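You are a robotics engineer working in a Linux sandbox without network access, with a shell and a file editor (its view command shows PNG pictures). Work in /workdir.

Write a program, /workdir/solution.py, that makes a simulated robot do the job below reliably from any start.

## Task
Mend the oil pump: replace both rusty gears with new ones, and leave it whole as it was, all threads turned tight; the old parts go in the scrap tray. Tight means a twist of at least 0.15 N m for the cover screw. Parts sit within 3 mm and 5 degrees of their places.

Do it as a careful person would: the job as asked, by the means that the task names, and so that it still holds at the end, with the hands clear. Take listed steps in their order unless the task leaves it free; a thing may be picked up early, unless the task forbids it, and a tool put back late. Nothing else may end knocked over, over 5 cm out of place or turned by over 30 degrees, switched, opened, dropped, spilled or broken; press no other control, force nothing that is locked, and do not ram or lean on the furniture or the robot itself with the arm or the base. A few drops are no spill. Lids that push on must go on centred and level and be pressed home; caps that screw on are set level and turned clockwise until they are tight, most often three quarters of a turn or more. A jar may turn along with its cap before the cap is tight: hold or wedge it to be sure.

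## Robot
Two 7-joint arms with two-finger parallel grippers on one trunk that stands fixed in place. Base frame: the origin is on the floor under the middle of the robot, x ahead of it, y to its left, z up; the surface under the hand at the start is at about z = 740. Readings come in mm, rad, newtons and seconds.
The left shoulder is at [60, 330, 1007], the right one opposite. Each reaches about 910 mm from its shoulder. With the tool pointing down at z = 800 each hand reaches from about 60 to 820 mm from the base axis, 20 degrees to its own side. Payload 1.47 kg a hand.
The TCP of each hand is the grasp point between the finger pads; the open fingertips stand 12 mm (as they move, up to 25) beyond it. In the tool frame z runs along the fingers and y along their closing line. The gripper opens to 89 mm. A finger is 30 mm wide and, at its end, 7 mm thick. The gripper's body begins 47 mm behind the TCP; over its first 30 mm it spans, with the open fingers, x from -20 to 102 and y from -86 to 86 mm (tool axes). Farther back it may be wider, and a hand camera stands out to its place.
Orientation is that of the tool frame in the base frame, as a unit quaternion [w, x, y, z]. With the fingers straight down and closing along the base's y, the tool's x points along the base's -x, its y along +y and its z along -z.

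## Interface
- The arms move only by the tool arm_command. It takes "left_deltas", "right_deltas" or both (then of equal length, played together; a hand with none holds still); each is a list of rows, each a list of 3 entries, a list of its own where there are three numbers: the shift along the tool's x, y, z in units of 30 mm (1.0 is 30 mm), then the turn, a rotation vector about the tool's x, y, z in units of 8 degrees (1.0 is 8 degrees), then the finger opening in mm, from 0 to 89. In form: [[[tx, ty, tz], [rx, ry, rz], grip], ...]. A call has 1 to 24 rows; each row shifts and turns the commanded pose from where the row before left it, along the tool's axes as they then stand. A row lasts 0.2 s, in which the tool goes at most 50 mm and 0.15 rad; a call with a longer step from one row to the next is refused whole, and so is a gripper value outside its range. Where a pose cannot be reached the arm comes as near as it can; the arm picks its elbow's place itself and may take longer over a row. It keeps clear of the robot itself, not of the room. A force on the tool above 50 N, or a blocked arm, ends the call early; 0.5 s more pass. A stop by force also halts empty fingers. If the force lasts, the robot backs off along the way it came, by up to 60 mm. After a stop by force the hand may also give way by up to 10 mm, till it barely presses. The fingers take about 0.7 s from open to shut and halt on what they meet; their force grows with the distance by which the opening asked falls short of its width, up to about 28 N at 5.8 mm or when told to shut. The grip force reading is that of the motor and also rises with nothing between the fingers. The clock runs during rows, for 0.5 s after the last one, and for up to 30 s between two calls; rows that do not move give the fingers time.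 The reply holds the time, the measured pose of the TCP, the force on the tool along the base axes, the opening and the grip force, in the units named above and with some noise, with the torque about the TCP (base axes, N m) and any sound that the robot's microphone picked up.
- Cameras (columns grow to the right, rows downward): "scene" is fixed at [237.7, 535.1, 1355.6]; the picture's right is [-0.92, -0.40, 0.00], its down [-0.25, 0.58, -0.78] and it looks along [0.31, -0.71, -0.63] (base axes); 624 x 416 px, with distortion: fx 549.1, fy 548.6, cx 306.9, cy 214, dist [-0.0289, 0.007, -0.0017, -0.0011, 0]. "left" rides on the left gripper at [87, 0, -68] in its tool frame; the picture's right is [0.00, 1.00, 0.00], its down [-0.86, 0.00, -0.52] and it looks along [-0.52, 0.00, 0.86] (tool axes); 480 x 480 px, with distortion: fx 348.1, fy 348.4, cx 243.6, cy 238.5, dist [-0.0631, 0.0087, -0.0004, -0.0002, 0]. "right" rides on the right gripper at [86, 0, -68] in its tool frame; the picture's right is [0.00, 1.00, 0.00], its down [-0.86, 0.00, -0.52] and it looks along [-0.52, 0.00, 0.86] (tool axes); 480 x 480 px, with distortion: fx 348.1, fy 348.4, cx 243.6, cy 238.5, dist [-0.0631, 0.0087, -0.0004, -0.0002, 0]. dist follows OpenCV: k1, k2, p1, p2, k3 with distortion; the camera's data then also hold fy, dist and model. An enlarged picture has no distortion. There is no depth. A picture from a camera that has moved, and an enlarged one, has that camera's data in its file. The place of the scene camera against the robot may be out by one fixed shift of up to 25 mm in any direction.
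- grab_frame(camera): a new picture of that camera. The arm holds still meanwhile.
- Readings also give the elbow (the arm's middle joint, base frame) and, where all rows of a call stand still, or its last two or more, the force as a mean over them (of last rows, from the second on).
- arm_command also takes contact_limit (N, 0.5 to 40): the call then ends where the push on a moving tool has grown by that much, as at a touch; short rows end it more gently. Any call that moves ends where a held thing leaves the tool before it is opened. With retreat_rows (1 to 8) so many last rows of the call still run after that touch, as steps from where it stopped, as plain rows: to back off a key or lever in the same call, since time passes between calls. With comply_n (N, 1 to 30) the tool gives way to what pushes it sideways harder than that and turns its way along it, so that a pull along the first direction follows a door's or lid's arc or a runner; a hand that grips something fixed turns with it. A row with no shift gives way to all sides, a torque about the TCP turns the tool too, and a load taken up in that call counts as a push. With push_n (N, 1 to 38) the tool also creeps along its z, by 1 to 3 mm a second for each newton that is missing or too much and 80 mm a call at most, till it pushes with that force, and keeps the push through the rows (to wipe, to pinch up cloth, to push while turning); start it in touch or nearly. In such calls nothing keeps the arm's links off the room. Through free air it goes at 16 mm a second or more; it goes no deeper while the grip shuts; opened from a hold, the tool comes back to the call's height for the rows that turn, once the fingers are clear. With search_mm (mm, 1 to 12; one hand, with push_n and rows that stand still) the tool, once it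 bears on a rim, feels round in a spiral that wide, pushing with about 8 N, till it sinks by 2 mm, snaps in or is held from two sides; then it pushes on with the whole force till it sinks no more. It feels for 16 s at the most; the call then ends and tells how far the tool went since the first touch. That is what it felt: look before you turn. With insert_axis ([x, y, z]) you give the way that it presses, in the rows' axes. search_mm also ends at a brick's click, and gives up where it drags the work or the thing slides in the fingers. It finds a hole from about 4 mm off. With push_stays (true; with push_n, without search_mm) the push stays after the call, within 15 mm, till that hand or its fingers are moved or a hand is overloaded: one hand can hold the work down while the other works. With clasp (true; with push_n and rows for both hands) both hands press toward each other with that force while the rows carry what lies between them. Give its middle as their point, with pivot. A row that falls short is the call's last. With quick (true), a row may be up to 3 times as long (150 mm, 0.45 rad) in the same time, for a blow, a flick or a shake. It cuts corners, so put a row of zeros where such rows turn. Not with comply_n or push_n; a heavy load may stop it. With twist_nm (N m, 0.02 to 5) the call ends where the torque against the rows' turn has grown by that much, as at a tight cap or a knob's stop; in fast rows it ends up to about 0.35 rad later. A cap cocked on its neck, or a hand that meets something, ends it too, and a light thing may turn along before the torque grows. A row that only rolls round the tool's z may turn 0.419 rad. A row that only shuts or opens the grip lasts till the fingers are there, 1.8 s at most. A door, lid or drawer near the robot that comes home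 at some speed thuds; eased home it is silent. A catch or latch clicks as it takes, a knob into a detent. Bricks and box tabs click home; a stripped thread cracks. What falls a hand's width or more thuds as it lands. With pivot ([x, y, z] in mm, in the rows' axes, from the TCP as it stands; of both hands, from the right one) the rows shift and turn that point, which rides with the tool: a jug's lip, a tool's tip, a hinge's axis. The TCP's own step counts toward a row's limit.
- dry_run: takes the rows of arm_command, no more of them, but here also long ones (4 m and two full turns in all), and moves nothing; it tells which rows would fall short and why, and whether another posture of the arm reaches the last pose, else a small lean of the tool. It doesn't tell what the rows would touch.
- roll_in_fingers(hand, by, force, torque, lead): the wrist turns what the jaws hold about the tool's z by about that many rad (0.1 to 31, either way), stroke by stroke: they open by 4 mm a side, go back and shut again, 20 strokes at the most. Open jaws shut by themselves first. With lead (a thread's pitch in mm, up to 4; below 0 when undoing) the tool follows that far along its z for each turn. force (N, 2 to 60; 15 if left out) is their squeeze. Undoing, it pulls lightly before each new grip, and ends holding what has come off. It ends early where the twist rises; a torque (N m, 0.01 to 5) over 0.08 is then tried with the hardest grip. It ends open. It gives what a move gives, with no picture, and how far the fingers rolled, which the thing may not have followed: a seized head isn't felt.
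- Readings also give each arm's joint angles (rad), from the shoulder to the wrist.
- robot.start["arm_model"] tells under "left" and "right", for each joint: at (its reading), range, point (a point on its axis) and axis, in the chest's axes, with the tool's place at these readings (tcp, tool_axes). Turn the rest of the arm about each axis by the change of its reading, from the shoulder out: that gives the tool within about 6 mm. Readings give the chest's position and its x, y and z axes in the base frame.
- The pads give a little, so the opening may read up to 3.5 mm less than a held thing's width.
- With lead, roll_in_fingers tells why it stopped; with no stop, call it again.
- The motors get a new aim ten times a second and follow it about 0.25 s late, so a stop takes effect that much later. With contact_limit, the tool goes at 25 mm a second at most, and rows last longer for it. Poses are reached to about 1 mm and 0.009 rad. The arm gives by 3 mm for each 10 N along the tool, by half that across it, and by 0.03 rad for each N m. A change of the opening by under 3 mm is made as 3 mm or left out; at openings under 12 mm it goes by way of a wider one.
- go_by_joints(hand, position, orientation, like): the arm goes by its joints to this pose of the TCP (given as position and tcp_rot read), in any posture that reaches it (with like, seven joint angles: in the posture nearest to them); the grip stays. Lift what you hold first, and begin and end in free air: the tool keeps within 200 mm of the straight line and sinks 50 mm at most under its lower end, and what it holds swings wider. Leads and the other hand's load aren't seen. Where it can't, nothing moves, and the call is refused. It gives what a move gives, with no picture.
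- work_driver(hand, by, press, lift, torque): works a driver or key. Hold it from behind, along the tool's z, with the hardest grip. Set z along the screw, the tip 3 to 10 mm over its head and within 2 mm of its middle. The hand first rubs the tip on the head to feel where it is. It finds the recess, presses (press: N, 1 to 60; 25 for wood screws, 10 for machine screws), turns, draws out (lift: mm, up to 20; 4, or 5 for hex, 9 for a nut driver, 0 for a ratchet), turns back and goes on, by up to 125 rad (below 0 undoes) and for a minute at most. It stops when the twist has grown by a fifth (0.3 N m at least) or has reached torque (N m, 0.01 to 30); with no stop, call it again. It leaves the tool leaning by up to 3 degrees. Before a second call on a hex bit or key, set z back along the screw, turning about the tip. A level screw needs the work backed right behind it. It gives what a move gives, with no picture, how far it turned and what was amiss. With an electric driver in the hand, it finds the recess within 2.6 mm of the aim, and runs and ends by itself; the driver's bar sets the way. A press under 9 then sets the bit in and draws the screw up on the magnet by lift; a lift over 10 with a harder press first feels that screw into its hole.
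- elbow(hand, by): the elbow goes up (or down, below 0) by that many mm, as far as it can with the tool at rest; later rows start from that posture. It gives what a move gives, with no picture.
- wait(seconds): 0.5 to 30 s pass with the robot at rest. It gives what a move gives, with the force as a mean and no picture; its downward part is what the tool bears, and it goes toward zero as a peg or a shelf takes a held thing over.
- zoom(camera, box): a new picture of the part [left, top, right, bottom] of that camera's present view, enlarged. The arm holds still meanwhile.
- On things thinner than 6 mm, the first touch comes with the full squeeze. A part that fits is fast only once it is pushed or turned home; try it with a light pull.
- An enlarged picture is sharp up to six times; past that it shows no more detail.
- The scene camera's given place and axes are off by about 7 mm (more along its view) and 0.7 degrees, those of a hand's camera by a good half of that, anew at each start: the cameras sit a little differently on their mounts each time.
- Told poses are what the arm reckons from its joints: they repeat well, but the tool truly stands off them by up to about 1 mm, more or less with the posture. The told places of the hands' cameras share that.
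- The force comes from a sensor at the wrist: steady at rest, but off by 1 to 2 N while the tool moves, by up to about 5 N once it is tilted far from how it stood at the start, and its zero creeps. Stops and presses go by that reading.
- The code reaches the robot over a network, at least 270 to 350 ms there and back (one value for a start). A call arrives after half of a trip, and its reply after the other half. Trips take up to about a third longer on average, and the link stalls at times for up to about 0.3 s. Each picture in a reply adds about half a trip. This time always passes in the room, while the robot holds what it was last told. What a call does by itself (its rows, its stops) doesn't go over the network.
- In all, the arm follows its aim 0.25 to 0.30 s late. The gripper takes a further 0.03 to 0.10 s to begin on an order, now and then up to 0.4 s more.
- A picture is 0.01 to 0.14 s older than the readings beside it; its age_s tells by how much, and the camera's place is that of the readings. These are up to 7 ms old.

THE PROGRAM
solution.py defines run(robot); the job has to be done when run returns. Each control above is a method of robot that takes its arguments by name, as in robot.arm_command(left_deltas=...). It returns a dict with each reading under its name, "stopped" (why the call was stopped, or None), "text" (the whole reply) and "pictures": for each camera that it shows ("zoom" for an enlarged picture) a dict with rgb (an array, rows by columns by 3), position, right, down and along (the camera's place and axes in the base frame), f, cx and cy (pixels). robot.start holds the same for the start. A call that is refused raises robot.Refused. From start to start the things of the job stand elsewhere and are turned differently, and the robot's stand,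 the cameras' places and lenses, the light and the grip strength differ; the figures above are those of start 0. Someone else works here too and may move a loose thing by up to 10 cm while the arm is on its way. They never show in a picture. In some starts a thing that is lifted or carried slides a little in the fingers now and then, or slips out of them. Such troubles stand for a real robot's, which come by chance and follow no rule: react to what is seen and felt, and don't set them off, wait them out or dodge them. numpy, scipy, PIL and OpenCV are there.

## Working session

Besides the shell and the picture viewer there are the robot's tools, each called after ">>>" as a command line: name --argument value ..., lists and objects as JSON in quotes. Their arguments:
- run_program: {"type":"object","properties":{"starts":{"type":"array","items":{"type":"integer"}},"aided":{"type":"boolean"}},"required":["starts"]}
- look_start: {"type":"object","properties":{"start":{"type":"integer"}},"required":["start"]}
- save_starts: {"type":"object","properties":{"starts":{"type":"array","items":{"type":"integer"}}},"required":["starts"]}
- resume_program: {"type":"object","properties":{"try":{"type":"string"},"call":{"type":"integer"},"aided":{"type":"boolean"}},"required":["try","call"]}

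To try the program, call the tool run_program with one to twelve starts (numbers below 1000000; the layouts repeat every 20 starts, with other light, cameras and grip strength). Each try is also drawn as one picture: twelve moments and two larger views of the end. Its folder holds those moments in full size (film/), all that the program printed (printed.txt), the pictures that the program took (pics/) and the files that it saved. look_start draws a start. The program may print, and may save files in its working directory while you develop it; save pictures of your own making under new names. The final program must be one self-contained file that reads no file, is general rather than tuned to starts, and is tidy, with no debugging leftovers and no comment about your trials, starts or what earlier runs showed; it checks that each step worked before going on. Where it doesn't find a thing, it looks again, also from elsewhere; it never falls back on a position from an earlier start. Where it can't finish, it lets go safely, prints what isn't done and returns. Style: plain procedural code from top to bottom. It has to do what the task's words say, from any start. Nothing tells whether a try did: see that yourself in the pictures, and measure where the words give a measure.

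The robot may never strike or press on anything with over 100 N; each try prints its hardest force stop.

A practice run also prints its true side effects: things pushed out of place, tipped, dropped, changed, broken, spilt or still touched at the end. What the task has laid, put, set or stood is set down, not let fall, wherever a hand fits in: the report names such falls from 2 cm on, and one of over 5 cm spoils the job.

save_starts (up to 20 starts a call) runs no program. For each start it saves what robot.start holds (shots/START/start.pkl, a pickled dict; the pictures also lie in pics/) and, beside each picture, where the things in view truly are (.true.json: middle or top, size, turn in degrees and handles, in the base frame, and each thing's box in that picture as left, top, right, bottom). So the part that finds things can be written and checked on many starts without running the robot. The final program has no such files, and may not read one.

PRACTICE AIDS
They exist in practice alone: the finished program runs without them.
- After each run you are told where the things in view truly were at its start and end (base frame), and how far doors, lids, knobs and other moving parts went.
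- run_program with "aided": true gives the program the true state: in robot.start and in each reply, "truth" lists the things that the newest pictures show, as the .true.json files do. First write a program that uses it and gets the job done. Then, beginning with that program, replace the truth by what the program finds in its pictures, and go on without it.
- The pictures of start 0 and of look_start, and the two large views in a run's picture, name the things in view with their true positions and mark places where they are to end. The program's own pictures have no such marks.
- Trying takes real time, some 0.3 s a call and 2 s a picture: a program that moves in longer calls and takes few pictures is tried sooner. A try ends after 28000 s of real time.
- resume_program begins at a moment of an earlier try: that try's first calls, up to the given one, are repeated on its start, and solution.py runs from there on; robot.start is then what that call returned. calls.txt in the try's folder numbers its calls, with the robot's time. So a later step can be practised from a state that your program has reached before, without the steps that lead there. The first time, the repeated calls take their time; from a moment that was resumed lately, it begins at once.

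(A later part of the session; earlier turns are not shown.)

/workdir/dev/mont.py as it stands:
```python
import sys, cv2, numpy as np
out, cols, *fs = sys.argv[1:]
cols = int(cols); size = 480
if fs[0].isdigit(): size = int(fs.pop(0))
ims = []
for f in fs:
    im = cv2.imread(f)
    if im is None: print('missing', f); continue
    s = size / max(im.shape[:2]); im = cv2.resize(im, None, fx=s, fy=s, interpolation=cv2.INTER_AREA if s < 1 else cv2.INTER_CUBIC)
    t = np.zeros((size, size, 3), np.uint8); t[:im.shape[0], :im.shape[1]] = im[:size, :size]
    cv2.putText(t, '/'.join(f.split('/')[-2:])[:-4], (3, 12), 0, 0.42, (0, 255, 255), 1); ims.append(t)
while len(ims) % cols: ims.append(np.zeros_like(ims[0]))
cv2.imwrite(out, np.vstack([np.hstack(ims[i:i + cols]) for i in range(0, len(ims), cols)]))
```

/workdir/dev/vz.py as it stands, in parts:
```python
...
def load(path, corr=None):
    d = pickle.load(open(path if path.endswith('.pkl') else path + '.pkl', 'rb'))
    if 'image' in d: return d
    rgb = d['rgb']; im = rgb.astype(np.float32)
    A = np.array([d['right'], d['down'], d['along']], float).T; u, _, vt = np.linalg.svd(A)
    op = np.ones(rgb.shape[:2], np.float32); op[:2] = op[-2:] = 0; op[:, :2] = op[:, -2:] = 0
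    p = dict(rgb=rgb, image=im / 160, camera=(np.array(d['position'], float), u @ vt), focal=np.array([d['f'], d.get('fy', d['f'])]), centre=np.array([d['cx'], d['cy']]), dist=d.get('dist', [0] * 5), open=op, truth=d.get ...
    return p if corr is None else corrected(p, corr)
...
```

```bash
cd /workdir && python3 -c "
import pickle
d=pickle.load(open('shots/0/start.pkl','rb'))
for k,v in d.items():
    if k=='pictures':
        for c,p in v.items(): print(c,{a:(b if a!='rgb' else b.shape) for a,b in p.items()})
    else: print(k, str(v)[:1500])
"; cat runs/012_start0/printed.txt | head -40; ls runs/012_start0 runs/015_start24; cat runs/015_start24/calls.txt | head -30
```

```text
stopped None
text time_s: 0.0
left_position: [367.6, 134.0, 1108.5]
left_tcp_rot: [-0.001, -0.001, 1.0, 0.0]
left_ft_force: [0.0, 0.0, 0.0]
left_wrist_torque: [0.0, 0.0, 0.0]
left_width: 88.9
left_gripper_force: 0.1
left_joint angles: [1.056, -0.407, -0.379, 2.0, -0.147, 1.525, -2.426]
left_elbow: [41.9, 401.0, 1295.0]
right_position: [353.0, -169.2, 1096.9]
right_tcp_rot: [0.001, 0.0, 1.0, 0.0]
right_ft_force: [0.0, 0.0, 0.0]
right_wrist_torque: [0.0, 0.0, 0.0]
right_width: 88.9
right_gripper_force: 0.1
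right_joint angles: [1.103, -0.546, -0.433, 2.117, -0.222, 1.529, -2.405]
right_elbow: [29.2, -440.0, 1282.1]
chest position: [-0.0, 0.0, 1006.8]
chest axes: [[1.0, 0.0, 0.0], [0.0, 1.0, 0.0], [0.0, 0.0, 1.0]]
time_s 0.0
left_position [367.6, 134.0, 1108.5]
left_tcp_rot [-0.001, -0.001, 1.0, 0.0]
left_ft_force [0.0, 0.0, 0.0]
left_wrist_torque [0.0, 0.0, 0.0]
left_width 88.9
left_gripper_force 0.1
left_joint angles [1.056, -0.407, -0.379, 2.0, -0.147, 1.525, -2.426]
left_elbow [41.9, 401.0, 1295.0]
right_position [353.0, -169.2, 1096.9]
right_tcp_rot [0.001, 0.0, 1.0, 0.0]
right_ft_force [0.0, 0.0, 0.0]
right_wrist_torque [0.0, 0.0, 0.0]
right_width 88.9
right_gripper_force 0.1
right_joint angles [1.103, -0.546, -0.433, 2.117, -0.222, 1.529, -2.405]
right_elbow [29.2, -440.0, 1282.1]
chest position [-0.0, 0.0, 1006.8]
chest axes [[1.0, 0.0, 0.0], [0.0, 1.0, 0.0], [0.0, 0.0, 1.0]]
scene {'position': array([ 237.7,  535.1, 1355.6]), 'right': array([-0.9185, -0.3955,  0.    ]), 'down': array([-0.2491,  0.5785, -0.7767]), 'along': array([ 0.3072, -0.7134, -0.6298]), 'f': 549.1, 'cx': 306.9, 'cy': 214.0, 'fy': 548.6, 'dist': array([-0.0289,  0.007 , -0.0017, -0.0011,  0.    ]), 'model': 'radial', 'age_s': 0.104, 'rgb': (416, 624, 3)}
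right {'position': array([ 267.8, -168.7, 1164.7]), 'right': array([-1.1e-03,  1.0e+00,  7.0e-04]), 'down': array([8.549e-01, 5.000e-04, 5.188e-01]), 'along': array([ 0.5188,  0.0012, -0.8549]), 'f': 348.1, 'cx': 243.6, 'cy': 238.5, 'fy': 348.4, 'dist': array([-0.0631,  0.0087, -0.0004, -0.0002,  0.    ]), 'model': 'radial', 'age_s': 0.021, 'rgb': (480, 480, 3)}
left {'position': array([ 280.6,  134.3, 1177. ]), 'right': array([-0.0025,  1.    ,  0.0018]), 'down': array([0.8564, 0.0013, 0.5163]), 'along': array([ 0.5162,  0.0029, -0.8564]), 'f': 348.1, 'cx': 243.6, 'cy': 238.5, 'fy': 348.4, 'dist': array([-0.0631,  0.0087, -0.0004, -0.0002,  0.    ]), 'model': 'radial', 'age_s': 0.025, 'rgb': (480, 480, 3)}
arm_model {'left': {'at': [1.05645, -0.40684, -0.37821, 1.99997, -0.14608, 1.52472, -2.42671], 'range': [[-3.05433, 3.05433], [-2.02458, 2.05949], [-3.05433, 3.05433], [-0.05236, 3.15905], [-3.05433, 3.05433], [-1.65806, 3.10669], [-3.05433, 3.05433]], 'point': [[60.0, 330.0, 0.0], [60.0, 330.0, 0.0], [3.0, 430.9, 269.1], [41.9, 401.4, 288.4], [310.7, 183.7, 348.6], [310.7, 183.7, 348.6], [368.0, 134.0, 251.4]], 'axis': [[0.0, 0.0, -1.0], [0.8706, 0.492, 0.0], [0.1946, -0.3444, -0.9184], [0.6422, 0.7525, -0.1461], [-0.7551, 0.6538, 0.0479], [0.6545, 0.756, -0.0008], [0.0019, -0.0006, 1.0]], 'slides': [False, False, False, False, False, False, False], 'tcp': [367.7, 134.1, 101.6], 'tool_axes': [[-1.0, -0.0013, 0.0019], [-0.0013, 1.0, 0.0006], [-0.0019, 0.0006, -1.0]]}, 'right': {'at': [1.1034, -0.54699, -0.43302, 2.11743, -0.22078, 1.52943, -2.40506], 'range': [[-3.05433, 3.05433], [-2.02458, 2.05949], [-3.05433, 3.05433], [-0.05236, 3.15905], [-3.05433, 3.05433], [-1.65806, 3.10669], [-3.05433, 3.05433]], 'point': [[60.0, -330.0, 0.0], [60.0, -330.0, 0.0], [-8.7, -466.1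, 250.2], [29.3, -439.7, 275.0], [296.5, -220.3, 336.7], [296.5, -220.3, 336.7], [352.9, -169.2, 239.7]], 'axis': [[0.0, 0.0, 1.0], [-0.8928, 0.4505, 0.0], [-0.2343, -0.4644, 0.8541], [-0.6489, 0.7289, 0.2183], [0.7402, 0.6711, -0.0406], [-0.6717, 0.7408, -0.0006], [0.0009, 0.0, -1.0]], 'slides': [False, False, False, False, False, False, False], 'tcp': [353.0, -169.2, 89.9], 'tool_axes': [[-1.0, 0.0001, -0.0009], [0.000
   truth p0 [('plate', [500.0, -70.0, 799.0], -90.0, 0), ('cover', [500.0, -70.0, 817.0], -90.0, 0), ('screw', [500.0, -26.0, 814.0], 30.0, 0), ('screw', [500.0, -115.0, 814.0], 30.0, 0)]
   truth p-90 [('plate', [500.0, -70.0, 799.0], -90.0, 0), ('cover', [500.0, -70.0, 817.0], -90.0, 0), ('screw', [500.0, -26.0, 814.0], 30.0, 0), ('screw', [500.0, -115.0, 814.0], 30.0, 0)]
   truth p-180 [('plate', [500.0, -70.0, 799.0], -90.0, 0), ('cover', [500.0, -70.0, 817.0], -90.0, 0), ('screw', [500.0, -26.0, 814.0], 30.0, 0), ('screw', [500.0, -115.0, 814.0], 30.0, 0)]
   truth c0 [('plate', [500.0, -70.0, 799.0], -90.0, 0), ('cover', [500.0, -70.0, 817.0], -90.0, 0), ('screw', [500.0, -26.0, 814.0], 30.0, 0), ('screw', [500.0, -115.0, 814.0], 30.0, 0)]
cover t 193.3 p [500.0, -69.9, 826.3] rv [-0.3, 0.3, -90.2] F [-0.6, 0.1, 0.5] T [-0.09, -0.03, -0.01] w 54.0 gf 28.0 stop 
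up t 197.5 p [500.6, -70.3, 874.6] rv [-0.1, 0.1, -90.2] F [-0.7, 0.2, -2.2] T [-0.02, -0.11, -0.01] w 54.0 gf 27.7 stop 
   truth c1 [('plate', [500.0, -70.0, 799.0], -90.0, 0), ('cover', [500.0, -70.0, 866.0], -90.0, 0), ('screw', [500.0, -26.0, 855.0], 30.0, 0), ('screw', [500.0, -115.0, 855.0], 30.0, 0)]
   truth c2 [('plate', [500.0, -70.0, 799.0], -90.0, 0), ('cover', [370.0, 20.0, 781.0], -90.0, 0), ('screw', [369.0, 64.0, 770.0], 30.0, 0), ('screw', [369.0, -25.0, 770.0], 30.0, 0)]
down t 204.2 p [370.1, 20.1, 764.0] rv [-0.0, -0.0, -90.0] F [-0.7, 0.2, -1.8] T [-0.03, -0.11, 0.0] w 54.0 gf 27.4 stop stopped in row 1 (right hand): the force on the tool changed by as much as was asked; the 
   truth c3 [('plate', [500.0, -70.0, 799.0], -90.0, 0), ('cover', [370.0, 20.0, 755.0], -90.0, 0), ('screw', [370.0, 64.0, 760.0], 30.0, 0), ('screw', [370.0, -25.0, 760.0], 30.0, 0), (' gear', [500.0, -55.0, 788.0], -90.0, 0), (' gear', [500.0, -85.0, 788.0], -72.0, 0)]
   truth w0 [('plate', [500.0, -70.0, 799.0], -90.0, 0), ('cover', [370.0, 20.0, 755.0], -90.0, 0), ('screw', [370.0, 64.0, 760.0], 30.0, 0), ('screw', [370.0, -25.0, 760.0], 30.0, 0), (' gear', [500.0, -55.0, 788.0], -90.0, 0), (' gear', [500.0, -85.0, 788.0], -72.0, 0)]
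plate t 220.1 p [500.1, -70.5, 819.3] rv [0.1, 0.1, -89.9] F [-0.6, 0.5, 0.4] T [-0.07, -0.17, 0.02] w 54.0 gf 28.1 stop 
up t 223.9 p [499.9, -70.0, 860.0] rv [0.1, 0.3, -89.9] F [-0.8, 0.2, -1.8] T [-0.02, -0.12, -0.01] w 54.0 gf 28.1 stop 
   truth w1 [('plate', [500.0, -70.0, 840.0], -90.0, 0), ('cover', [370.0, 20.0, 755.0], -90.0, 0), ('screw', [370.0, 64.0, 760.0], 30.0, 0), ('screw', [370.0, -25.0, 760.0], 30.0, 0), (' gear', [500.0, -55.0, 788.0], -90.0, 0), (' gear', [500.0, -85.0, 788.0], -72.0, 0)]
down t 230.3 p [370.1, 149.8, 763.2] rv [0.1, -0.1, -90.0] F [-0.7, 0.2, -1.6] T [-0.03, -0.12, -0.01] w 54.0 gf 27.6 stop stopped in row 1 (right hand): the force on the tool changed by as much as was asked; the 
   truth w2 [('plate', [371.0, 150.0, 743.0], -90.0, 0), ('cover', [370.0, 20.0, 755.0], -90.0, 0), ('screw', [370.0, 64.0, 760.0], 30.0, 0), ('screw', [370.0, -25.0, 760.0], 30.0, 0), (' gear', [500.0, -55.0, 788.0], -90.0, 0), (' gear', [500.0, -85.0, 788.0], -72.0, 0)]
   truth h0 [('plate', [371.0, 150.0, 743.0], -90.0, 0), ('cover', [370.0, 20.0, 755.0], -90.0, 0), ('screw', [370.0, 64.0, 760.0], 30.0, 0), ('screw', [370.0, -25.0, 760.0], 30.0, 0), (' gear', [500.0, -55.0, 788.0], -90.0, 0), (' gear', [500.0, -85.0, 788.0], -72.0, 0)]
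   truth h-90 [('plate', [371.0, 150.0, 743.0], -90.0, 0), ('cover', [370.0, 20.0, 755.0], -90.0, 0), ('screw', [370.0, 64.0, 760.0], 30.0, 0), ('screw', [370.0, -25.0, 760.0], 30.0, 0), (' gear', [500.0, -55.0, 788.0], -90.0, 0), (' gear', [500.0, -85.0, 788.0], -72.0, 0)]
[{'name': 'new gear', 'centre': [491.0, 53.0, 757.0], 'size': [36.0, 34.0, 49.0], 'yaw': 1.0, 'tilt': 90, 'foot_top_z': [735.0, 779.0]}, {'name': 'new gear', 'centre': [620.0, -143.0, 757.0], 'size': [36.0, 34.0, 49.0], 'yaw': -28.0, 'tilt': 90, 'foot_top_z': [733.0, 781.0]}, {'name': 'rusty gear', 'centre': [500.0, -55.0, 788.0], 'size': [36.0, 34.0, 49.0], 'yaw': -90.0, 'tilt': 0, 'foot_top_z': [763.0, 812.0]}, {'name': 'rusty gear', 'centre': [500.0, -85.0, 788.0], 'size': [36.0, 34.0, 49.0], 'yaw': -72.0, 'tilt': 0, 'foot_top_z': [763.0, 812.0]}, {'name': 'gear block', 'centre': [490.0, -245.0, 755.0], 'size': [110.0, 100.0, 30.0], 'yaw': -90.0, 'tilt': 0, 'foot_top_z': [740.0, 770.0]}]
real 164.76196813583374
runs/012_start0:
c0.pkl
c0.png
c1.pkl
c1.png
c1z.pkl
c1z.png
c2.pkl
c2.png
c3.pkl
c3.png
c3z.pkl
c3z.png
calls.txt
film
film.png
h-90.pkl
h-90.png
h-90z.pkl
h-90z.png
h0.pkl
h0.png
h0z.pkl
h0z.png
p-180.pkl
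p-180.png
p-180z.pkl
p-180z.png
p-90.pkl
p-90.png
p-90z.pkl
p-90z.png
p0.pkl
p0.png
p0z.pkl
p0z.png
pics
printed.txt
solution.py
w0.pkl
w0.png
w0z.pkl
w0z.png
w1.pkl
w1.png
w1z.pkl
w1z.png
w2.pkl
w2.png
w2z.pkl
w2z.png

runs/015_start24:
K_a.pkl
K_a.png
K_az.pkl
K_az.png
K_b.pkl
K_b.png
K_bz.pkl
K_bz.png
K_c.pkl
K_c.png
K_cz.pkl
K_cz.png
K_d.pkl
K_d.png
calleft_0.pkl
calleft_0.png
calleft_0z.pkl
calleft_0z.png
calleft_1.pkl
calleft_1.png
calleft_1z.pkl
calleft_1z.png
calleft_2.pkl
calleft_2.png
calleft_2z.pkl
calleft_2z.png
calleft_hi.pkl
calleft_hi.png
calleft_hiz.pkl
calleft_hiz.png
calls.txt
calright_0.pkl
calright_0.png
calright_0z.pkl
calright_0z.png
calright_1.pkl
calright_1.png
calright_1z.pkl
calright_1z.png
calright_2.pkl
calright_2.png
calright_2z.pkl
calright_2z.png
calright_hi.pkl
calright_hi.png
calright_hiz.pkl
calright_hiz.png
film
film.png
g0_0.pkl
g0_0.png
g0_0z.pkl
g0_0z.png
g0_1.pkl
g0_1.png
g0_1z.pkl
g0_1z.png
g0_2.pkl
g0_2.png
g0_2z.pkl
g0_2z.png
g0_h.pkl
g0_h.png
g0_hz.pkl
g0_hz.png
g1_0.pkl
g1_0.png
g1_0z.pkl
g1_0z.png
g1_1.pkl
g1_1.png
g1_1z.pkl
g1_1z.png
g1_2.pkl
g1_2.png
g1_2z.pkl
g1_2z.png
k0.pkl
k0.png
k0z.pkl
k0z.png
k1.pkl
k1.png
pics
printed.txt
s0left.pkl
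s0left.png
s0right.pkl
s0right.png
s0scene.pkl
s0scene.png
s1left.pkl
s1left.png
s1right.pkl
s1right.png
s2left.pkl
s2left.png
s2right.pkl
s2right.png
solution.py
1 1.2 s arm_command
2 3.8 s arm_command
3 6.4 s arm_command
4 6.7 s grab_frame
5 9.2 s arm_command
6 9.5 s grab_frame
7 13.1 s arm_command
8 14.5 s arm_command
9 14.7 s grab_frame
10 16.7 s arm_command
11 16.9 s grab_frame
12 19.5 s arm_command
13 22.3 s arm_command
14 22.6 s grab_frame
15 23.0 s zoom
16 24.5 s arm_command
17 24.8 s grab_frame
18 25.2 s zoom
19 29.4 s arm_command
20 29.7 s grab_frame
21 30.1 s zoom
22 34.3 s arm_command
23 34.6 s grab_frame
24 35.0 s zoom
25 37.0 s arm_command
26 37.2 s grab_frame
27 37.7 s zoom
28 38.8 s arm_command
29 39.1 s grab_frame
30 42.0 s arm_command
```

```bash
cd /workdir && cat /tmp/t8.py; echo ------; cat /tmp/t9.py; echo -----; cat /tmp/t7.py; echo; cat runs/011_start0/printed.txt | cut -c1-260 | head -60
```

```text
exec(open('dev/vz.py').read())
def masked(p,w=89):
    return without(p,[placed(p['tool'],c) for c in hand_solids(w)[:6]],4)
ims=[]
for s in STARTS:
    t0=time.time()
    st=[masked(ld(s,'s0'+h,h,False)) for h in ('left','right')]
    sh,pose=discover('pump',st); T=tru(ld(s,'s0right'),'pump cover')[0]
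    out='%d start pump %.2f %s |'%(s,sh,np.round(pose[0][:2]-T['centre'][:2]))
    pics=[masked(ld(s,n+h,h)) for h in ('left','right') for n in ('s1','s2')]
    allt=sum([p['truth'] for p in pics],[]); items=[]; cur=pics
    for name,tn in (('pump','pump cover'),('tray','scrap tray'),('gear block','gear block'),('key block','key block'),('leaflet',None)):
        sh,pose=discover(name,cur); T=[t for t in allt if t['name']==tn and 'centre' in t]
        out+=' %s %.2f'%(name,sh)
        if pose is None: continue
        if T: out+=' %s %.0f'%(np.round(pose[0][:2]-T[0]['centre'][:2]),wrap(yaw_of(pose)-T[0]['yaw'],180))
        else: out+=' %s %.0f'%(np.round(pose[0]),yaw_of(pose))
        items.append((LOOKS[name][0],pose))
        if name=='key block':
            sh,kp=match(KEY,[flat_pose(*pose[0][:2],746,y) for y in range(-180,0,8)],showing(pics,pose[0]+[0,0,85]),8,1.5); items.append((KEY,kp)); out+=' key %.2f'%sh
        else: cur=[without(p,[placed(pose,c) for c in LOOKS[name][0]['solids']],3) for p in cur]
    print(out,'%.1fs'%(time.time()-t0))
    P=items[0][1][0]
    sol=[placed(po,c) for b,po in items for c in b['solids']]+[placed(items[-1][1],box((-33,200),(-85,335),(-57+57,0)))]
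    cur=[without(p,sol,4) for p in pics]
    G=ground(P+[-40,-60,22],260,2)
    c=likely_places(cur,metal_cue,G,18,5); T=[t['centre'] for t in allt if t['name']=='new gear' and 'centre' in t]
    print('     gears',[(np.round(x[:2]-P[:2]).tolist(),round(min(length((x-t)[:2]) for t in T))) for x in c])
    if s in (25,26,31): ims+=[overlay(dict(p,rgb=(p['rgb']*(.5+.5*p['open'][...,None])).astype(np.uint8)),items,1) for p in pics]
sheet('v/a.png',ims,4,480)
------
exec(open('dev/vz.py').read())
sys.path.insert(0,'dev'); from lay import lay
def masked(p,w=89,m=4):
    return without(p,[placed(p['tool'],c) for c in hand_solids(w)[:6]],m)
def Q(q): return Rotation.from_quat(np.roll(q,-1)).as_matrix()
out=[]
for s in range(20):
    st=pickle.load(open(f'shots/{s}/start.pkl','rb')); pics=[]
    for h in ('left','right'):
        pickle.dump(st['pictures'][h],open('/tmp/x.pkl','wb')); p=load('/tmp/x.pkl'); p['tool']=(np.array(st[h+'_position']),Q(st[h+'_tcp_rot'])); pics.append(masked(p))
    sh,pose=discover('pump',pics); T=[t for t in lay(s) if t['name']=='pump cover'][0]
    out.append('%d:%.2f %s %.0f'%(s,sh,np.round(pose[0][:2]-T['centre'][:2]),yaw_of(pose)))
print(out)
ims=[]
for s in (24,26,27,28,29,30,32,35):
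  for g in (0,1):
    o=''
    for n in 'abc':
        try: p=masked(ld(s,f'G{g}_{n}z'),12,1)
        except Exception as e: continue
        tool=p['tool']; t=min(tru(p,'new gear'),key=lambda t:length(t['centre']-tool[0]))
        if n=='a': g0=(np.array([0,0,36.5]),tool[1].T@turn('z',t['yaw']))
        ar=lambda v:(compose(tool,(g0[0]+v[:3],spin(v[3:])@g0[1])),[p])
        v,sh=fit(GEAR,ar,(2,.7,5,1,3,5),[4,2.5,1.5,.8,.5]); o+=' %s %.2f %s truth %s %d|'%(n,sh,np.round(v,1),np.round(local(tool,t['centre'])-g0[0],1),t['tilt'])
        if n=='c' and s in (28,30): ims.append(overlay(dict(p,rgb=(p['rgb']*(.5+.5*p['open'][...,None])).astype(np.uint8)),[(GEAR,ar(v)[0])]))
    if o: print(s,g,o)
R='runs/012_start0/'
pics=[load(R+n) for n in ('p0z','p-90z','p-180z')]
sh,n,pump=camera_error(PUMP_UNDONE,flat_pose(500,-70,740,-90),pics); print(sh,n,pump[0])
for nm,B,po in (('c3z',COVER_LYING,flat_pose(370,20,740,-90)),('w2z',PLATE,flat_pose(370,150,740,-90)),('w0z',PUMP_PLATED,pump),('h0z',PUMP_OPEN,pump),('h-90z',GEAR_SEATED,None),('c1',COVER_HELD,flat_pose(500,-70,851,-90)),('w1',PLATE,flat_pose(500,-70,836.5,-90)),('../013_start0/g3z',PUMP_OPEN,pump)):
    p=load(R+nm,n)
    if po is None:
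        it=[]
        for side in SIDES:
            sh,pose=match(B,[compose(pump,flat_pose(side*15,0,GEAR_SEAT,y)) for y in range(0,36,4)],[p],3,.5,(1,1,5,2)); it.append((B,pose)); print(nm,sh,np.round(relative(pump,pose)[0],1),yaw_of(relative(pump,pose)))
    else:
        sh,pose=match(B,[po],[p],8,1); print(nm,'%.2f'%sh,np.round(pose[0]-po[0],1),round(yaw_of(pose),1)); it=[(B,pose)]
    ims.append(overlay(p,it))
sheet('v/a.png',ims,4,480)
-----
exec(open('dev/vz.py').read())
rows={}
for s in STARTS:
    for n,h in (('s1left','left'),('s2left','left'),('s1right','right'),('s2right','right')):
        p=ld(s,n,h,False); P=np.array(tru(ld(s,'s0right'),'pump cover')[0]['centre']); P[2]=740
        px=to_pixels(p,ground(P+[-60,-80,0],170,4)); ok=sample(p['open'],px)>.9
        white=np.median(sample(p['image'],px)[ok],axis=0)
        def col(X):
            q=to_pixels(p,np.array([[X]],float))
            if not(5<q[0,0,0]<475 and 5<q[0,0,1]<290): return None
            return sample(cv2.GaussianBlur(p['image'],(0,0),1),q)[0,0]/white
        for nm,z,off in (('hex key',829,0),('key block',780,22),('gear block',770,0),('scrap tray',744,0),('pump cover',750,50),('pump cover',833,0)):
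            for t in tru(p,nm):
                c=col([t['centre'][0]-off,t['centre'][1]+(30 if off==50 else 0),z])
                if c is not None: rows.setdefault((nm,z),[]).append(np.r_[np.log(c[0]/c[1]),np.log(c[1]/c[2]),np.log(c.mean())])
        rows.setdefault('white',[]).append(np.r_[np.log(white[0]/white[1]),np.log(white[1]/white[2]),white.mean()])
for k,v in rows.items(): print(k,len(v),np.round(np.percentile(v,[0,10,50,90,100],axis=0).T,2).tolist())
ims=[]
for s in (25,26,31,35):
    P=np.array(tru(ld(s,'s0right'),'pump cover')[0]['centre']); P[2]=755
    G=ground(P+[-40,-60,0],340,1.5)
    for n,h in (('s1left','left'),('s1right','right'),('s2right','right')):
        ims.append(sample(ld(s,n,h,False)['rgb'],to_pixels(ld(s,n,h,False),G)))
    F=[np.linalg.norm(edge_field(ld(s,n,h,False),G,1.5),axis=2) for n,h in (('s1left','left'),('s2left','left'),('s1right','right'),('s2right','right'))]
    ims.append(np.max(F,0))
sheet('v/a.png',ims,4,454)

   truth k0 [('screw', [500.0, -26.0, 806.0], -90.0, 0), ('screw', [500.0, -114.0, 806.0], -90.0, 0), ('x key', [363.0, -157.0, 788.0], -116.0, 0)]
key t 12.8 p [362.5, -156.8, 815.0] rv [-0.0, -0.1, -116.2] F [0.0, 0.1, 0.1] T [0.0, -0.01, 0.01] w 15.6 gf 27.6 stop 
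   truth k1 [('screw', [500.0, -26.0, 806.0], -90.0, 0), ('screw', [500.0, -114.0, 806.0], -90.0, 0), ('x key', [363.0, -157.0, 883.0], -116.0, 0)]
   truth over-114 [('screw', [500.0, -26.0, 806.0], -90.0, 0), ('screw', [500.0, -114.0, 806.0], -90.0, 0), ('x key', [500.0, -115.0, 871.0], 120.0, 0)]
seat t 23.2 p [499.8, -113.9, 890.3] rv [0.0, -0.1, 120.2] F [-0.4, 0.3, 0.5] T [-0.01, -0.02, 0.0] w 15.6 gf 27.5 stop stopped in row 7 (right hand): the force on the tool changed by as much as was asked; the 
depth 4.7000000000000455
stroke t 28.8 p [499.7, -113.7, 891.1] rv [0.1, -0.3, 120.2] F [-0.1, 1.3, -0.2] T [0.03, -0.05, 0.0] w 15.6 gf 27.6 stop 
stroke t 34.5 p [499.8, -113.8, 891.9] rv [0.3, -0.1, 120.1] F [-1.4, 0.5, 0.6] T [0.01, 0.05, 0.0] w 15.6 gf 28.6 stop 
stroke t 40.1 p [499.6, -114.0, 892.8] rv [0.1, -0.3, 120.0] F [-0.2, 0.3, 0.3] T [0.0, -0.03, 0.0] w 15.6 gf 28.1 stop 
   truth u-114_2 [('screw', [500.0, -26.0, 806.0], -90.0, 0), ('screw', [500.0, -114.0, 809.0], -93.0, 0), ('x key', [500.0, -115.0, 866.0], 120.0, 0)]
stroke t 46.4 p [500.0, -114.0, 893.6] rv [0.1, -0.1, 120.0] F [-0.5, 0.2, 0.7] T [0.01, -0.04, 0.0] w 15.6 gf 27.8 stop 
stroke t 52.0 p [499.9, -113.6, 894.3] rv [0.1, 0.0, 120.1] F [-1.0, 0.2, 0.4] T [-0.02, 0.02, 0.0] w 15.6 gf 27.7 stop 
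stroke t 57.9 p [500.0, -113.6, 895.3] rv [0.1, 0.0, 120.1] F [-0.2, 0.4, 0.8] T [-0.04, -0.07, 0.0] w 15.6 gf 27.9 stop 
stroke t 63.6 p [499.8, -114.0, 895.8] rv [0.1, -0.3, 120.1] F [-0.4, 0.4, 0.9] T [-0.03, -0.04, 0.0] w 15.6 gf 28.0 stop 
stroke t 69.2 p [500.0, -114.0, 897.0] rv [0.1, -0.1, 120.2] F [-0.6, 0.4, 1.5] T [-0.02, -0.04, 0.01] w 15.6 gf 27.9 stop 
stroke t 74.9 p [500.0, -113.9, 897.7] rv [0.1, -0.1, 120.1] F [-1.1, 0.3, 1.0] T [-0.03, -0.03, -0.01] w 15.6 gf 28.1 stop 
stroke t 80.6 p [500.2, -113.8, 897.8] rv [0.3, 0.1, 120.3] F [-0.3, 0.4, 0.0] T [-0.05, -0.06, 0.0] w 15.6 gf 27.6 stop 
stroke t 86.2 p [500.4, -114.0, 898.1] rv [0.1, -0.3, 119.9] F [-0.3, 0.3, -0.3] T [-0.04, -0.05, 0.0] w 15.6 gf 28.3 stop 
   truth u-114_10 [('screw', [500.0, -26.0, 806.0], -90.0, 0), ('screw', [500.0, -115.0, 814.0], 30.0, 0), ('x key', [500.0, -115.0, 871.0], 120.0, 0)]
real 197.90435886383057
   truth over-26 [('screw', [500.0, -26.0, 806.0], -90.0, 0), ('screw', [500.0, -115.0, 814.0], 30.0, 0), ('x key', [500.0, -27.0, 870.0], 120.0, 0)]
seat t 94.4 p [499.7, -25.2, 890.2] rv [0.3, -0.3, 120.0] F [-0.7, 1.2, 0.8] T [0.03, -0.05, 0.0] w 15.6 gf 28.1 stop stopped in row 7 (right hand): the force on the tool changed by as much as was asked; the 
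depth 4.7999999999999545
stroke t 100.1 p [499.9, -25.1, 891.7] rv [0.4, -0.4, 120.3] F [-0.7, 1.9, 0.8] T [0.06, -0.06, -0.01] w 15.6 gf 27.8 stop 
stroke t 105.8 p [499.9, -25.2, 892.2] rv [0.4, -0.4, 120.3] F [0.1, 2.4, 1.1] T [0.1, -0.07, -0.01] w 15.6 gf 27.4 stop 
stroke t 111.4 p [499.7, -25.4, 892.9] rv [0.0, -0.6, 120.4] F [-0.3, 2.9, 0.6] T [0.12, -0.07, -0.01] w 15.6 gf 27.7 stop 
   truth u-26_2 [('screw', [500.0, -26.0, 809.0], -93.0, 0), ('screw', [500.0, -115.0, 814.0], 30.0, 0), ('x key', [500.0, -26.0, 866.0], 120.0, 0)]
stroke t 117.6 p [500.1, -25.1, 893.8] rv [0.3, -0.1, 120.3] F [-1.9, 2.0, 1.0] T [0.09, 0.02, -0.01] w 15.6 gf 27.7 stop 
stroke t 123.3 p [499.8, -25.2, 894.6] rv [0.1, 0.0, 120.1] F [-1.9, 1.7, 1.6] T [0.04, -0.01, 0.0] w 15.6 gf 27.4 stop 
stroke t 129.0 p [500.1, -25.1, 895.3] rv [0.3, -0.1, 120.0] F [-1.2, 1.3, 1.2] T [-0.01, -0.03, -0.02] w 15.6 gf 28.2 stop 
stroke t 134.6 p [499.8, -25.3, 896.3] rv [0.1, -0.3, 120.4] F [-1.5, 1.5, 0.9] T [0.05, -0.01, -0.01] w 15.6 gf 27.9 stop 
stroke t 140.2 p [500.0, -25.2, 897.4] rv [0.1, -0.1, 120.4] F [-0.8, 1.6, 1.1] T [0.04, -0.05, -0.01] w 15.6 gf 28.2 stop 
stroke t 145.9 p [500.2, -25.6, 898.3] rv [0.3, -0.1, 120.3] F [-0.9, 1.7, 0.9] T [0.05, -0.07, -0.01] w 15.6 gf 27.5 stop 
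stroke t 151.6 p [500.4, -25.9, 897.9] rv [0.1, -0.3, 120.3] F [-1.1, 0.1, 2.5] T [-0.08, -0.04, 0.0] w 15.6 gf 27.8 stop 
stroke t 157.2 p [500.3, -25.8, 897.9] rv [0.1, -0.3, 120.0] F [-0.5, 0.2, 0.8] T [-0.07, -0.08, -0.01] w 15.6 gf 27.6 stop 
   truth u-26_10 [('screw', [500.0, -26.0, 814.0], 30.0, 0), ('screw', [500.0, -115.0, 814.0], 30.0, 0), ('x key', [500.0, -26.0, 871.0], 120.0, 0)]
real 358.7305781841278
 t 166.0 p [362.4, -157.5, 853.0] rv [-0.1, -0.1, -116.1] F [-0.6, 0.3, -0.2] T [-0.05, -0.09, 0.0] w 15.6 gf 27.7 stop 
key in t 168.8 p [362.9, -156.8, 815.2] rv [-0.1, -0.1, -116.1] F [-0.6, 0.3, 0.9] T [-0.04, -0.1, -0.01] w 15.6 gf 28.0 stop stopped in row 1 (right hand): the force on the tool changed by as much as was asked; the 
   truth k2 [('screw', [500.0, -26.0, 814.0], 30.0, 0), ('screw', [500.0, -115.0, 814.0], 30.0, 0), ('x key', [363.0, -157.0, 788.0], -116.0, 0)]
real 385.14457511901855
```

```bash
cd /workdir && cat runs/013_start0/printed.txt | cut -c1-300 | head -60; ls runs/013_start0
```

```text
gear t 246.6 p [499.9, -55.5, 823.0] rv [0.1, -0.1, -89.7] F [-0.8, 0.5, 0.8] T [-0.04, -0.16, 0.0] w 12.2 gf 28.0 stop 
up t 249.2 p [499.9, -55.1, 865.3] rv [0.1, -0.1, -89.7] F [-0.8, 0.4, -1.3] T [-0.06, -0.14, -0.01] w 12.2 gf 28.5 stop 
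   truth g1 [(' gear', [500.0, -55.0, 830.0], -90.0, 0), (' gear', [500.0, -85.0, 788.0], -72.0, 0)]
try 0 0 0 t 253.4 p [500.3, -55.1, 822.6] rv [0.0, -0.1, -89.7] F [-1.0, 0.1, 0.4] T [-0.02, -0.14, 0.0] w 12.2 gf 28.1 stop stopped in row 1 (right hand): the force on the tool changed by as much as was asked; the 
try 1 0 0 t 257.4 p [500.5, -54.8, 831.9] rv [0.1, -0.1, -89.7] F [-1.0, 0.3, -1.0] T [-0.03, -0.15, 0.0] w 12.2 gf 27.7 stop stopped in row 1 (right hand): the force on the tool changed by as much as was asked; the 
try 2 0 0 t 260.9 p [501.8, -55.5, 844.5] rv [-0.0, -0.1, -90.2] F [-1.3, 0.2, 0.0] T [-0.03, -0.14, -0.01] w 12.2 gf 27.5 stop stopped in row 1 (right hand): the force on the tool changed by as much as was asked; the 
try 0 1.5 0 t 264.5 p [499.7, -53.3, 844.6] rv [0.1, -0.1, -90.2] F [-1.3, 0.4, 0.5] T [0.04, -0.11, 0.01] w 12.2 gf 28.1 stop stopped in row 1 (right hand): the force on the tool changed by as much as was asked; the 
try 0 0 7 t 268.9 p [500.5, -54.9, 822.5] rv [-0.1, 0.0, -82.8] F [-0.8, 0.4, 0.5] T [-0.01, -0.15, 0.0] w 12.2 gf 27.8 stop stopped in row 1 (right hand): the force on the tool changed by as much as was asked; the 
try 0 0 12 t 273.5 p [500.2, -54.7, 822.5] rv [-0.1, 0.0, -77.8] F [-1.0, 0.0, 0.4] T [-0.01, -0.13, -0.01] w 12.2 gf 28.2 stop stopped in row 1 (right hand): the force on the tool changed by as much as was asked; the 
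try 0 0 18 t 278.0 p [500.4, -54.9, 822.2] rv [-0.1, 0.0, -72.0] F [-1.2, 0.1, 0.4] T [-0.06, -0.13, 0.0] w 12.2 gf 28.2 stop stopped in row 1 (right hand): the force on the tool changed by as much as was asked; the 
   truth g2 [(' gear', [500.0, -55.0, 813.0], -73.0, 0), (' gear', [500.0, -85.0, 788.0], -86.0, 0)]
   truth g3 [(' gear', [488.0, -71.0, 856.0], -1.0, 0), (' gear', [500.0, -85.0, 788.0], -86.0, 0)]
in t 290.7 p [500.2, -55.2, 843.3] rv [-0.0, 0.5, -90.1] F [-1.0, 0.3, -1.2] T [-0.03, -0.16, 0.0] w 12.2 gf 28.3 stop stopped in row 1 (right hand): the force on the tool changed by as much as was asked; the 
plate t 299.8 p [369.2, 154.5, 770.2] rv [0.9, 0.6, -89.7] F [-3.5, 1.5, 9.8] T [0.09, -0.12, 0.03] w 0.0 gf 15.4 stop 
ptry 2 0 0 t 305.7 p [503.0, -70.2, 842.1] rv [0.5, -0.0, -90.0] F [-0.8, 0.8, 1.2] T [-0.03, -0.17, -0.01] w 0.0 gf 15.4 stop stopped in row 1 (right hand): the force on the tool changed by as much as was asked; the 
ptry 0 1.2 0 t 309.2 p [501.3, -69.8, 842.5] rv [0.3, -0.0, -90.2] F [-0.3, -0.3, 1.4] T [-0.03, -0.15, -0.01] w 0.0 gf 15.2 stop stopped in row 1 (right hand): the force on the tool changed by as much as was asked; the 
ptry 0 0 3 t 312.6 p [500.1, -68.9, 842.5] rv [0.1, 0.1, -86.9] F [-0.8, 0.7, 1.3] T [0.0, -0.14, -0.01] w 0.0 gf 15.1 stop stopped in row 1 (right hand): the force on the tool changed by as much as was asked; the 
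ptry 0 0 0 t 316.1 p [501.3, -69.7, 842.0] rv [0.3, 0.3, -90.2] F [-0.9, 0.0, 1.2] T [-0.03, -0.17, -0.01] w 0.0 gf 15.1 stop stopped in row 1 (right hand): the force on the tool changed by as much as was asked; the 
   truth w3 [('cover', [370.0, 20.0, 755.0], -90.0, 0), ('screw', [370.0, -25.0, 760.0], 30.0, 0), (' gear', [499.0, -53.0, 803.0], -95.0, 25), (' gear', [500.0, -85.0, 787.0], -85.0, 0)]
cover t 326.0 p [370.0, 19.7, 764.4] rv [-0.0, -0.3, -90.1] F [-1.2, -0.1, 0.3] T [0.0, -0.2, 0.0] w 54.0 gf 28.1 stop 
ctry 2 0 0 t 331.6 p [503.1, -70.3, 848.7] rv [0.4, 0.3, -90.0] F [-1.2, 0.3, -2.5] T [-0.04, -0.19, -0.01] w 54.0 gf 27.7 stop stopped in row 1 (right hand): the force on the tool changed by as much as was asked; the 
   truth c4_2 [('cover', [503.0, -71.0, 840.0], -90.0, 7), ('screw', [503.0, -26.0, 834.0], 30.0, 7), ('screw', [502.0, -115.0, 823.0], 30.0, 7), (' gear', [499.0, -53.0, 803.0], -95.0, 26), (' gear', [500.0, -85.0, 788.0], -85.0, 0)]
ctry 0 1.2 0 t 335.6 p [500.4, -68.4, 848.3] rv [-0.3, 0.3, -89.8] F [-1.0, 0.6, -1.6] T [-0.01, -0.1, 0.01] w 54.0 gf 27.7 stop stopped in row 1 (right hand): the force on the tool changed by as much as was asked; the 
   truth c4_0 [('cover', [501.0, -70.0, 840.0], -90.0, 7), ('screw', [500.0, -25.0, 834.0], 30.0, 7), ('screw', [500.0, -113.0, 823.0], 30.0, 7), (' gear', [499.0, -53.0, 803.0], -95.0, 26), (' gear', [500.0, -85.0, 788.0], -84.0, 0)]
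ctry 0 0 0 t 339.4 p [499.4, -69.5, 848.2] rv [0.3, 0.0, -89.8] F [-1.0, 0.3, -1.3] T [-0.06, -0.12, 0.0] w 54.0 gf 28.1 stop stopped in row 1 (right hand): the force on the tool changed by as much as was asked; the 
   truth c4_0 [('cover', [500.0, -71.0, 839.0], -90.0, 8), ('screw', [499.0, -26.0, 834.0], 30.0, 8), ('screw', [499.0, -114.0, 822.0], 31.0, 8), (' gear', [499.0, -53.0, 803.0], -94.0, 26), (' gear', [500.0, -85.0, 788.0], -84.0, 0)]
   truth c5 [('cover', [501.0, -73.0, 834.0], -91.0, 20), ('screw', [501.0, -28.0, 837.0], 30.0, 20), ('screw', [500.0, -113.0, 815.0], 30.0, 31), (' gear', [499.0, -53.0, 803.0], -94.0, 26), (' gear', [500.0, -85.0, 788.0], -84.0, 0)]
real 231.53481149673462
c4_0.pkl
c4_0.png
c4_2.pkl
c4_2.png
c5.pkl
c5.png
calls.txt
film
film.png
g1.pkl
g1.png
g1z.pkl
g1z.png
g2.pkl
g2.png
g3.pkl
g3.png
g3z.pkl
g3z.png
pics
printed.txt
solution.py
w3.pkl
w3.png
```

```bash
cd /workdir && ls runs/011_start0 runs/011_start1 | head -60; python3 dev/mont.py v/a.png 4 420 runs/011_start0/over-114z.png runs/011_start0/over-26z.png runs/011_start1/over*z.png runs/011_start0/over-114.png runs/011_start0/k0z.png runs/012_start0/c3z.png runs/012_start0/h-90z.png
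```

```text
runs/011_start0:
calls.txt
film
film.png
k0.pkl
k0.png
k0z.pkl
k0z.png
k1.pkl
k1.png
k1z.pkl
k1z.png
k2.pkl
k2.png
over-114.pkl
over-114.png
over-114z.pkl
over-114z.png
over-26.pkl
over-26.png
over-26z.pkl
over-26z.png
pics
printed.txt
solution.py
u-114_10.pkl
u-114_10.png
u-114_2.pkl
u-114_2.png
u-26_10.pkl
u-26_10.png
u-26_2.pkl
u-26_2.png

runs/011_start1:
calls.txt
film
film.png
k0.pkl
k0.png
k0z.pkl
k0z.png
k1.pkl
k1.png
k1z.pkl
k1z.png
k2.pkl
k2.png
over124.pkl
over124.png
over124z.pkl
over124z.png
over36.pkl
over36.png
over36z.pkl
over36z.png
pics
printed.txt
solution.py
u124_10.pkl
```

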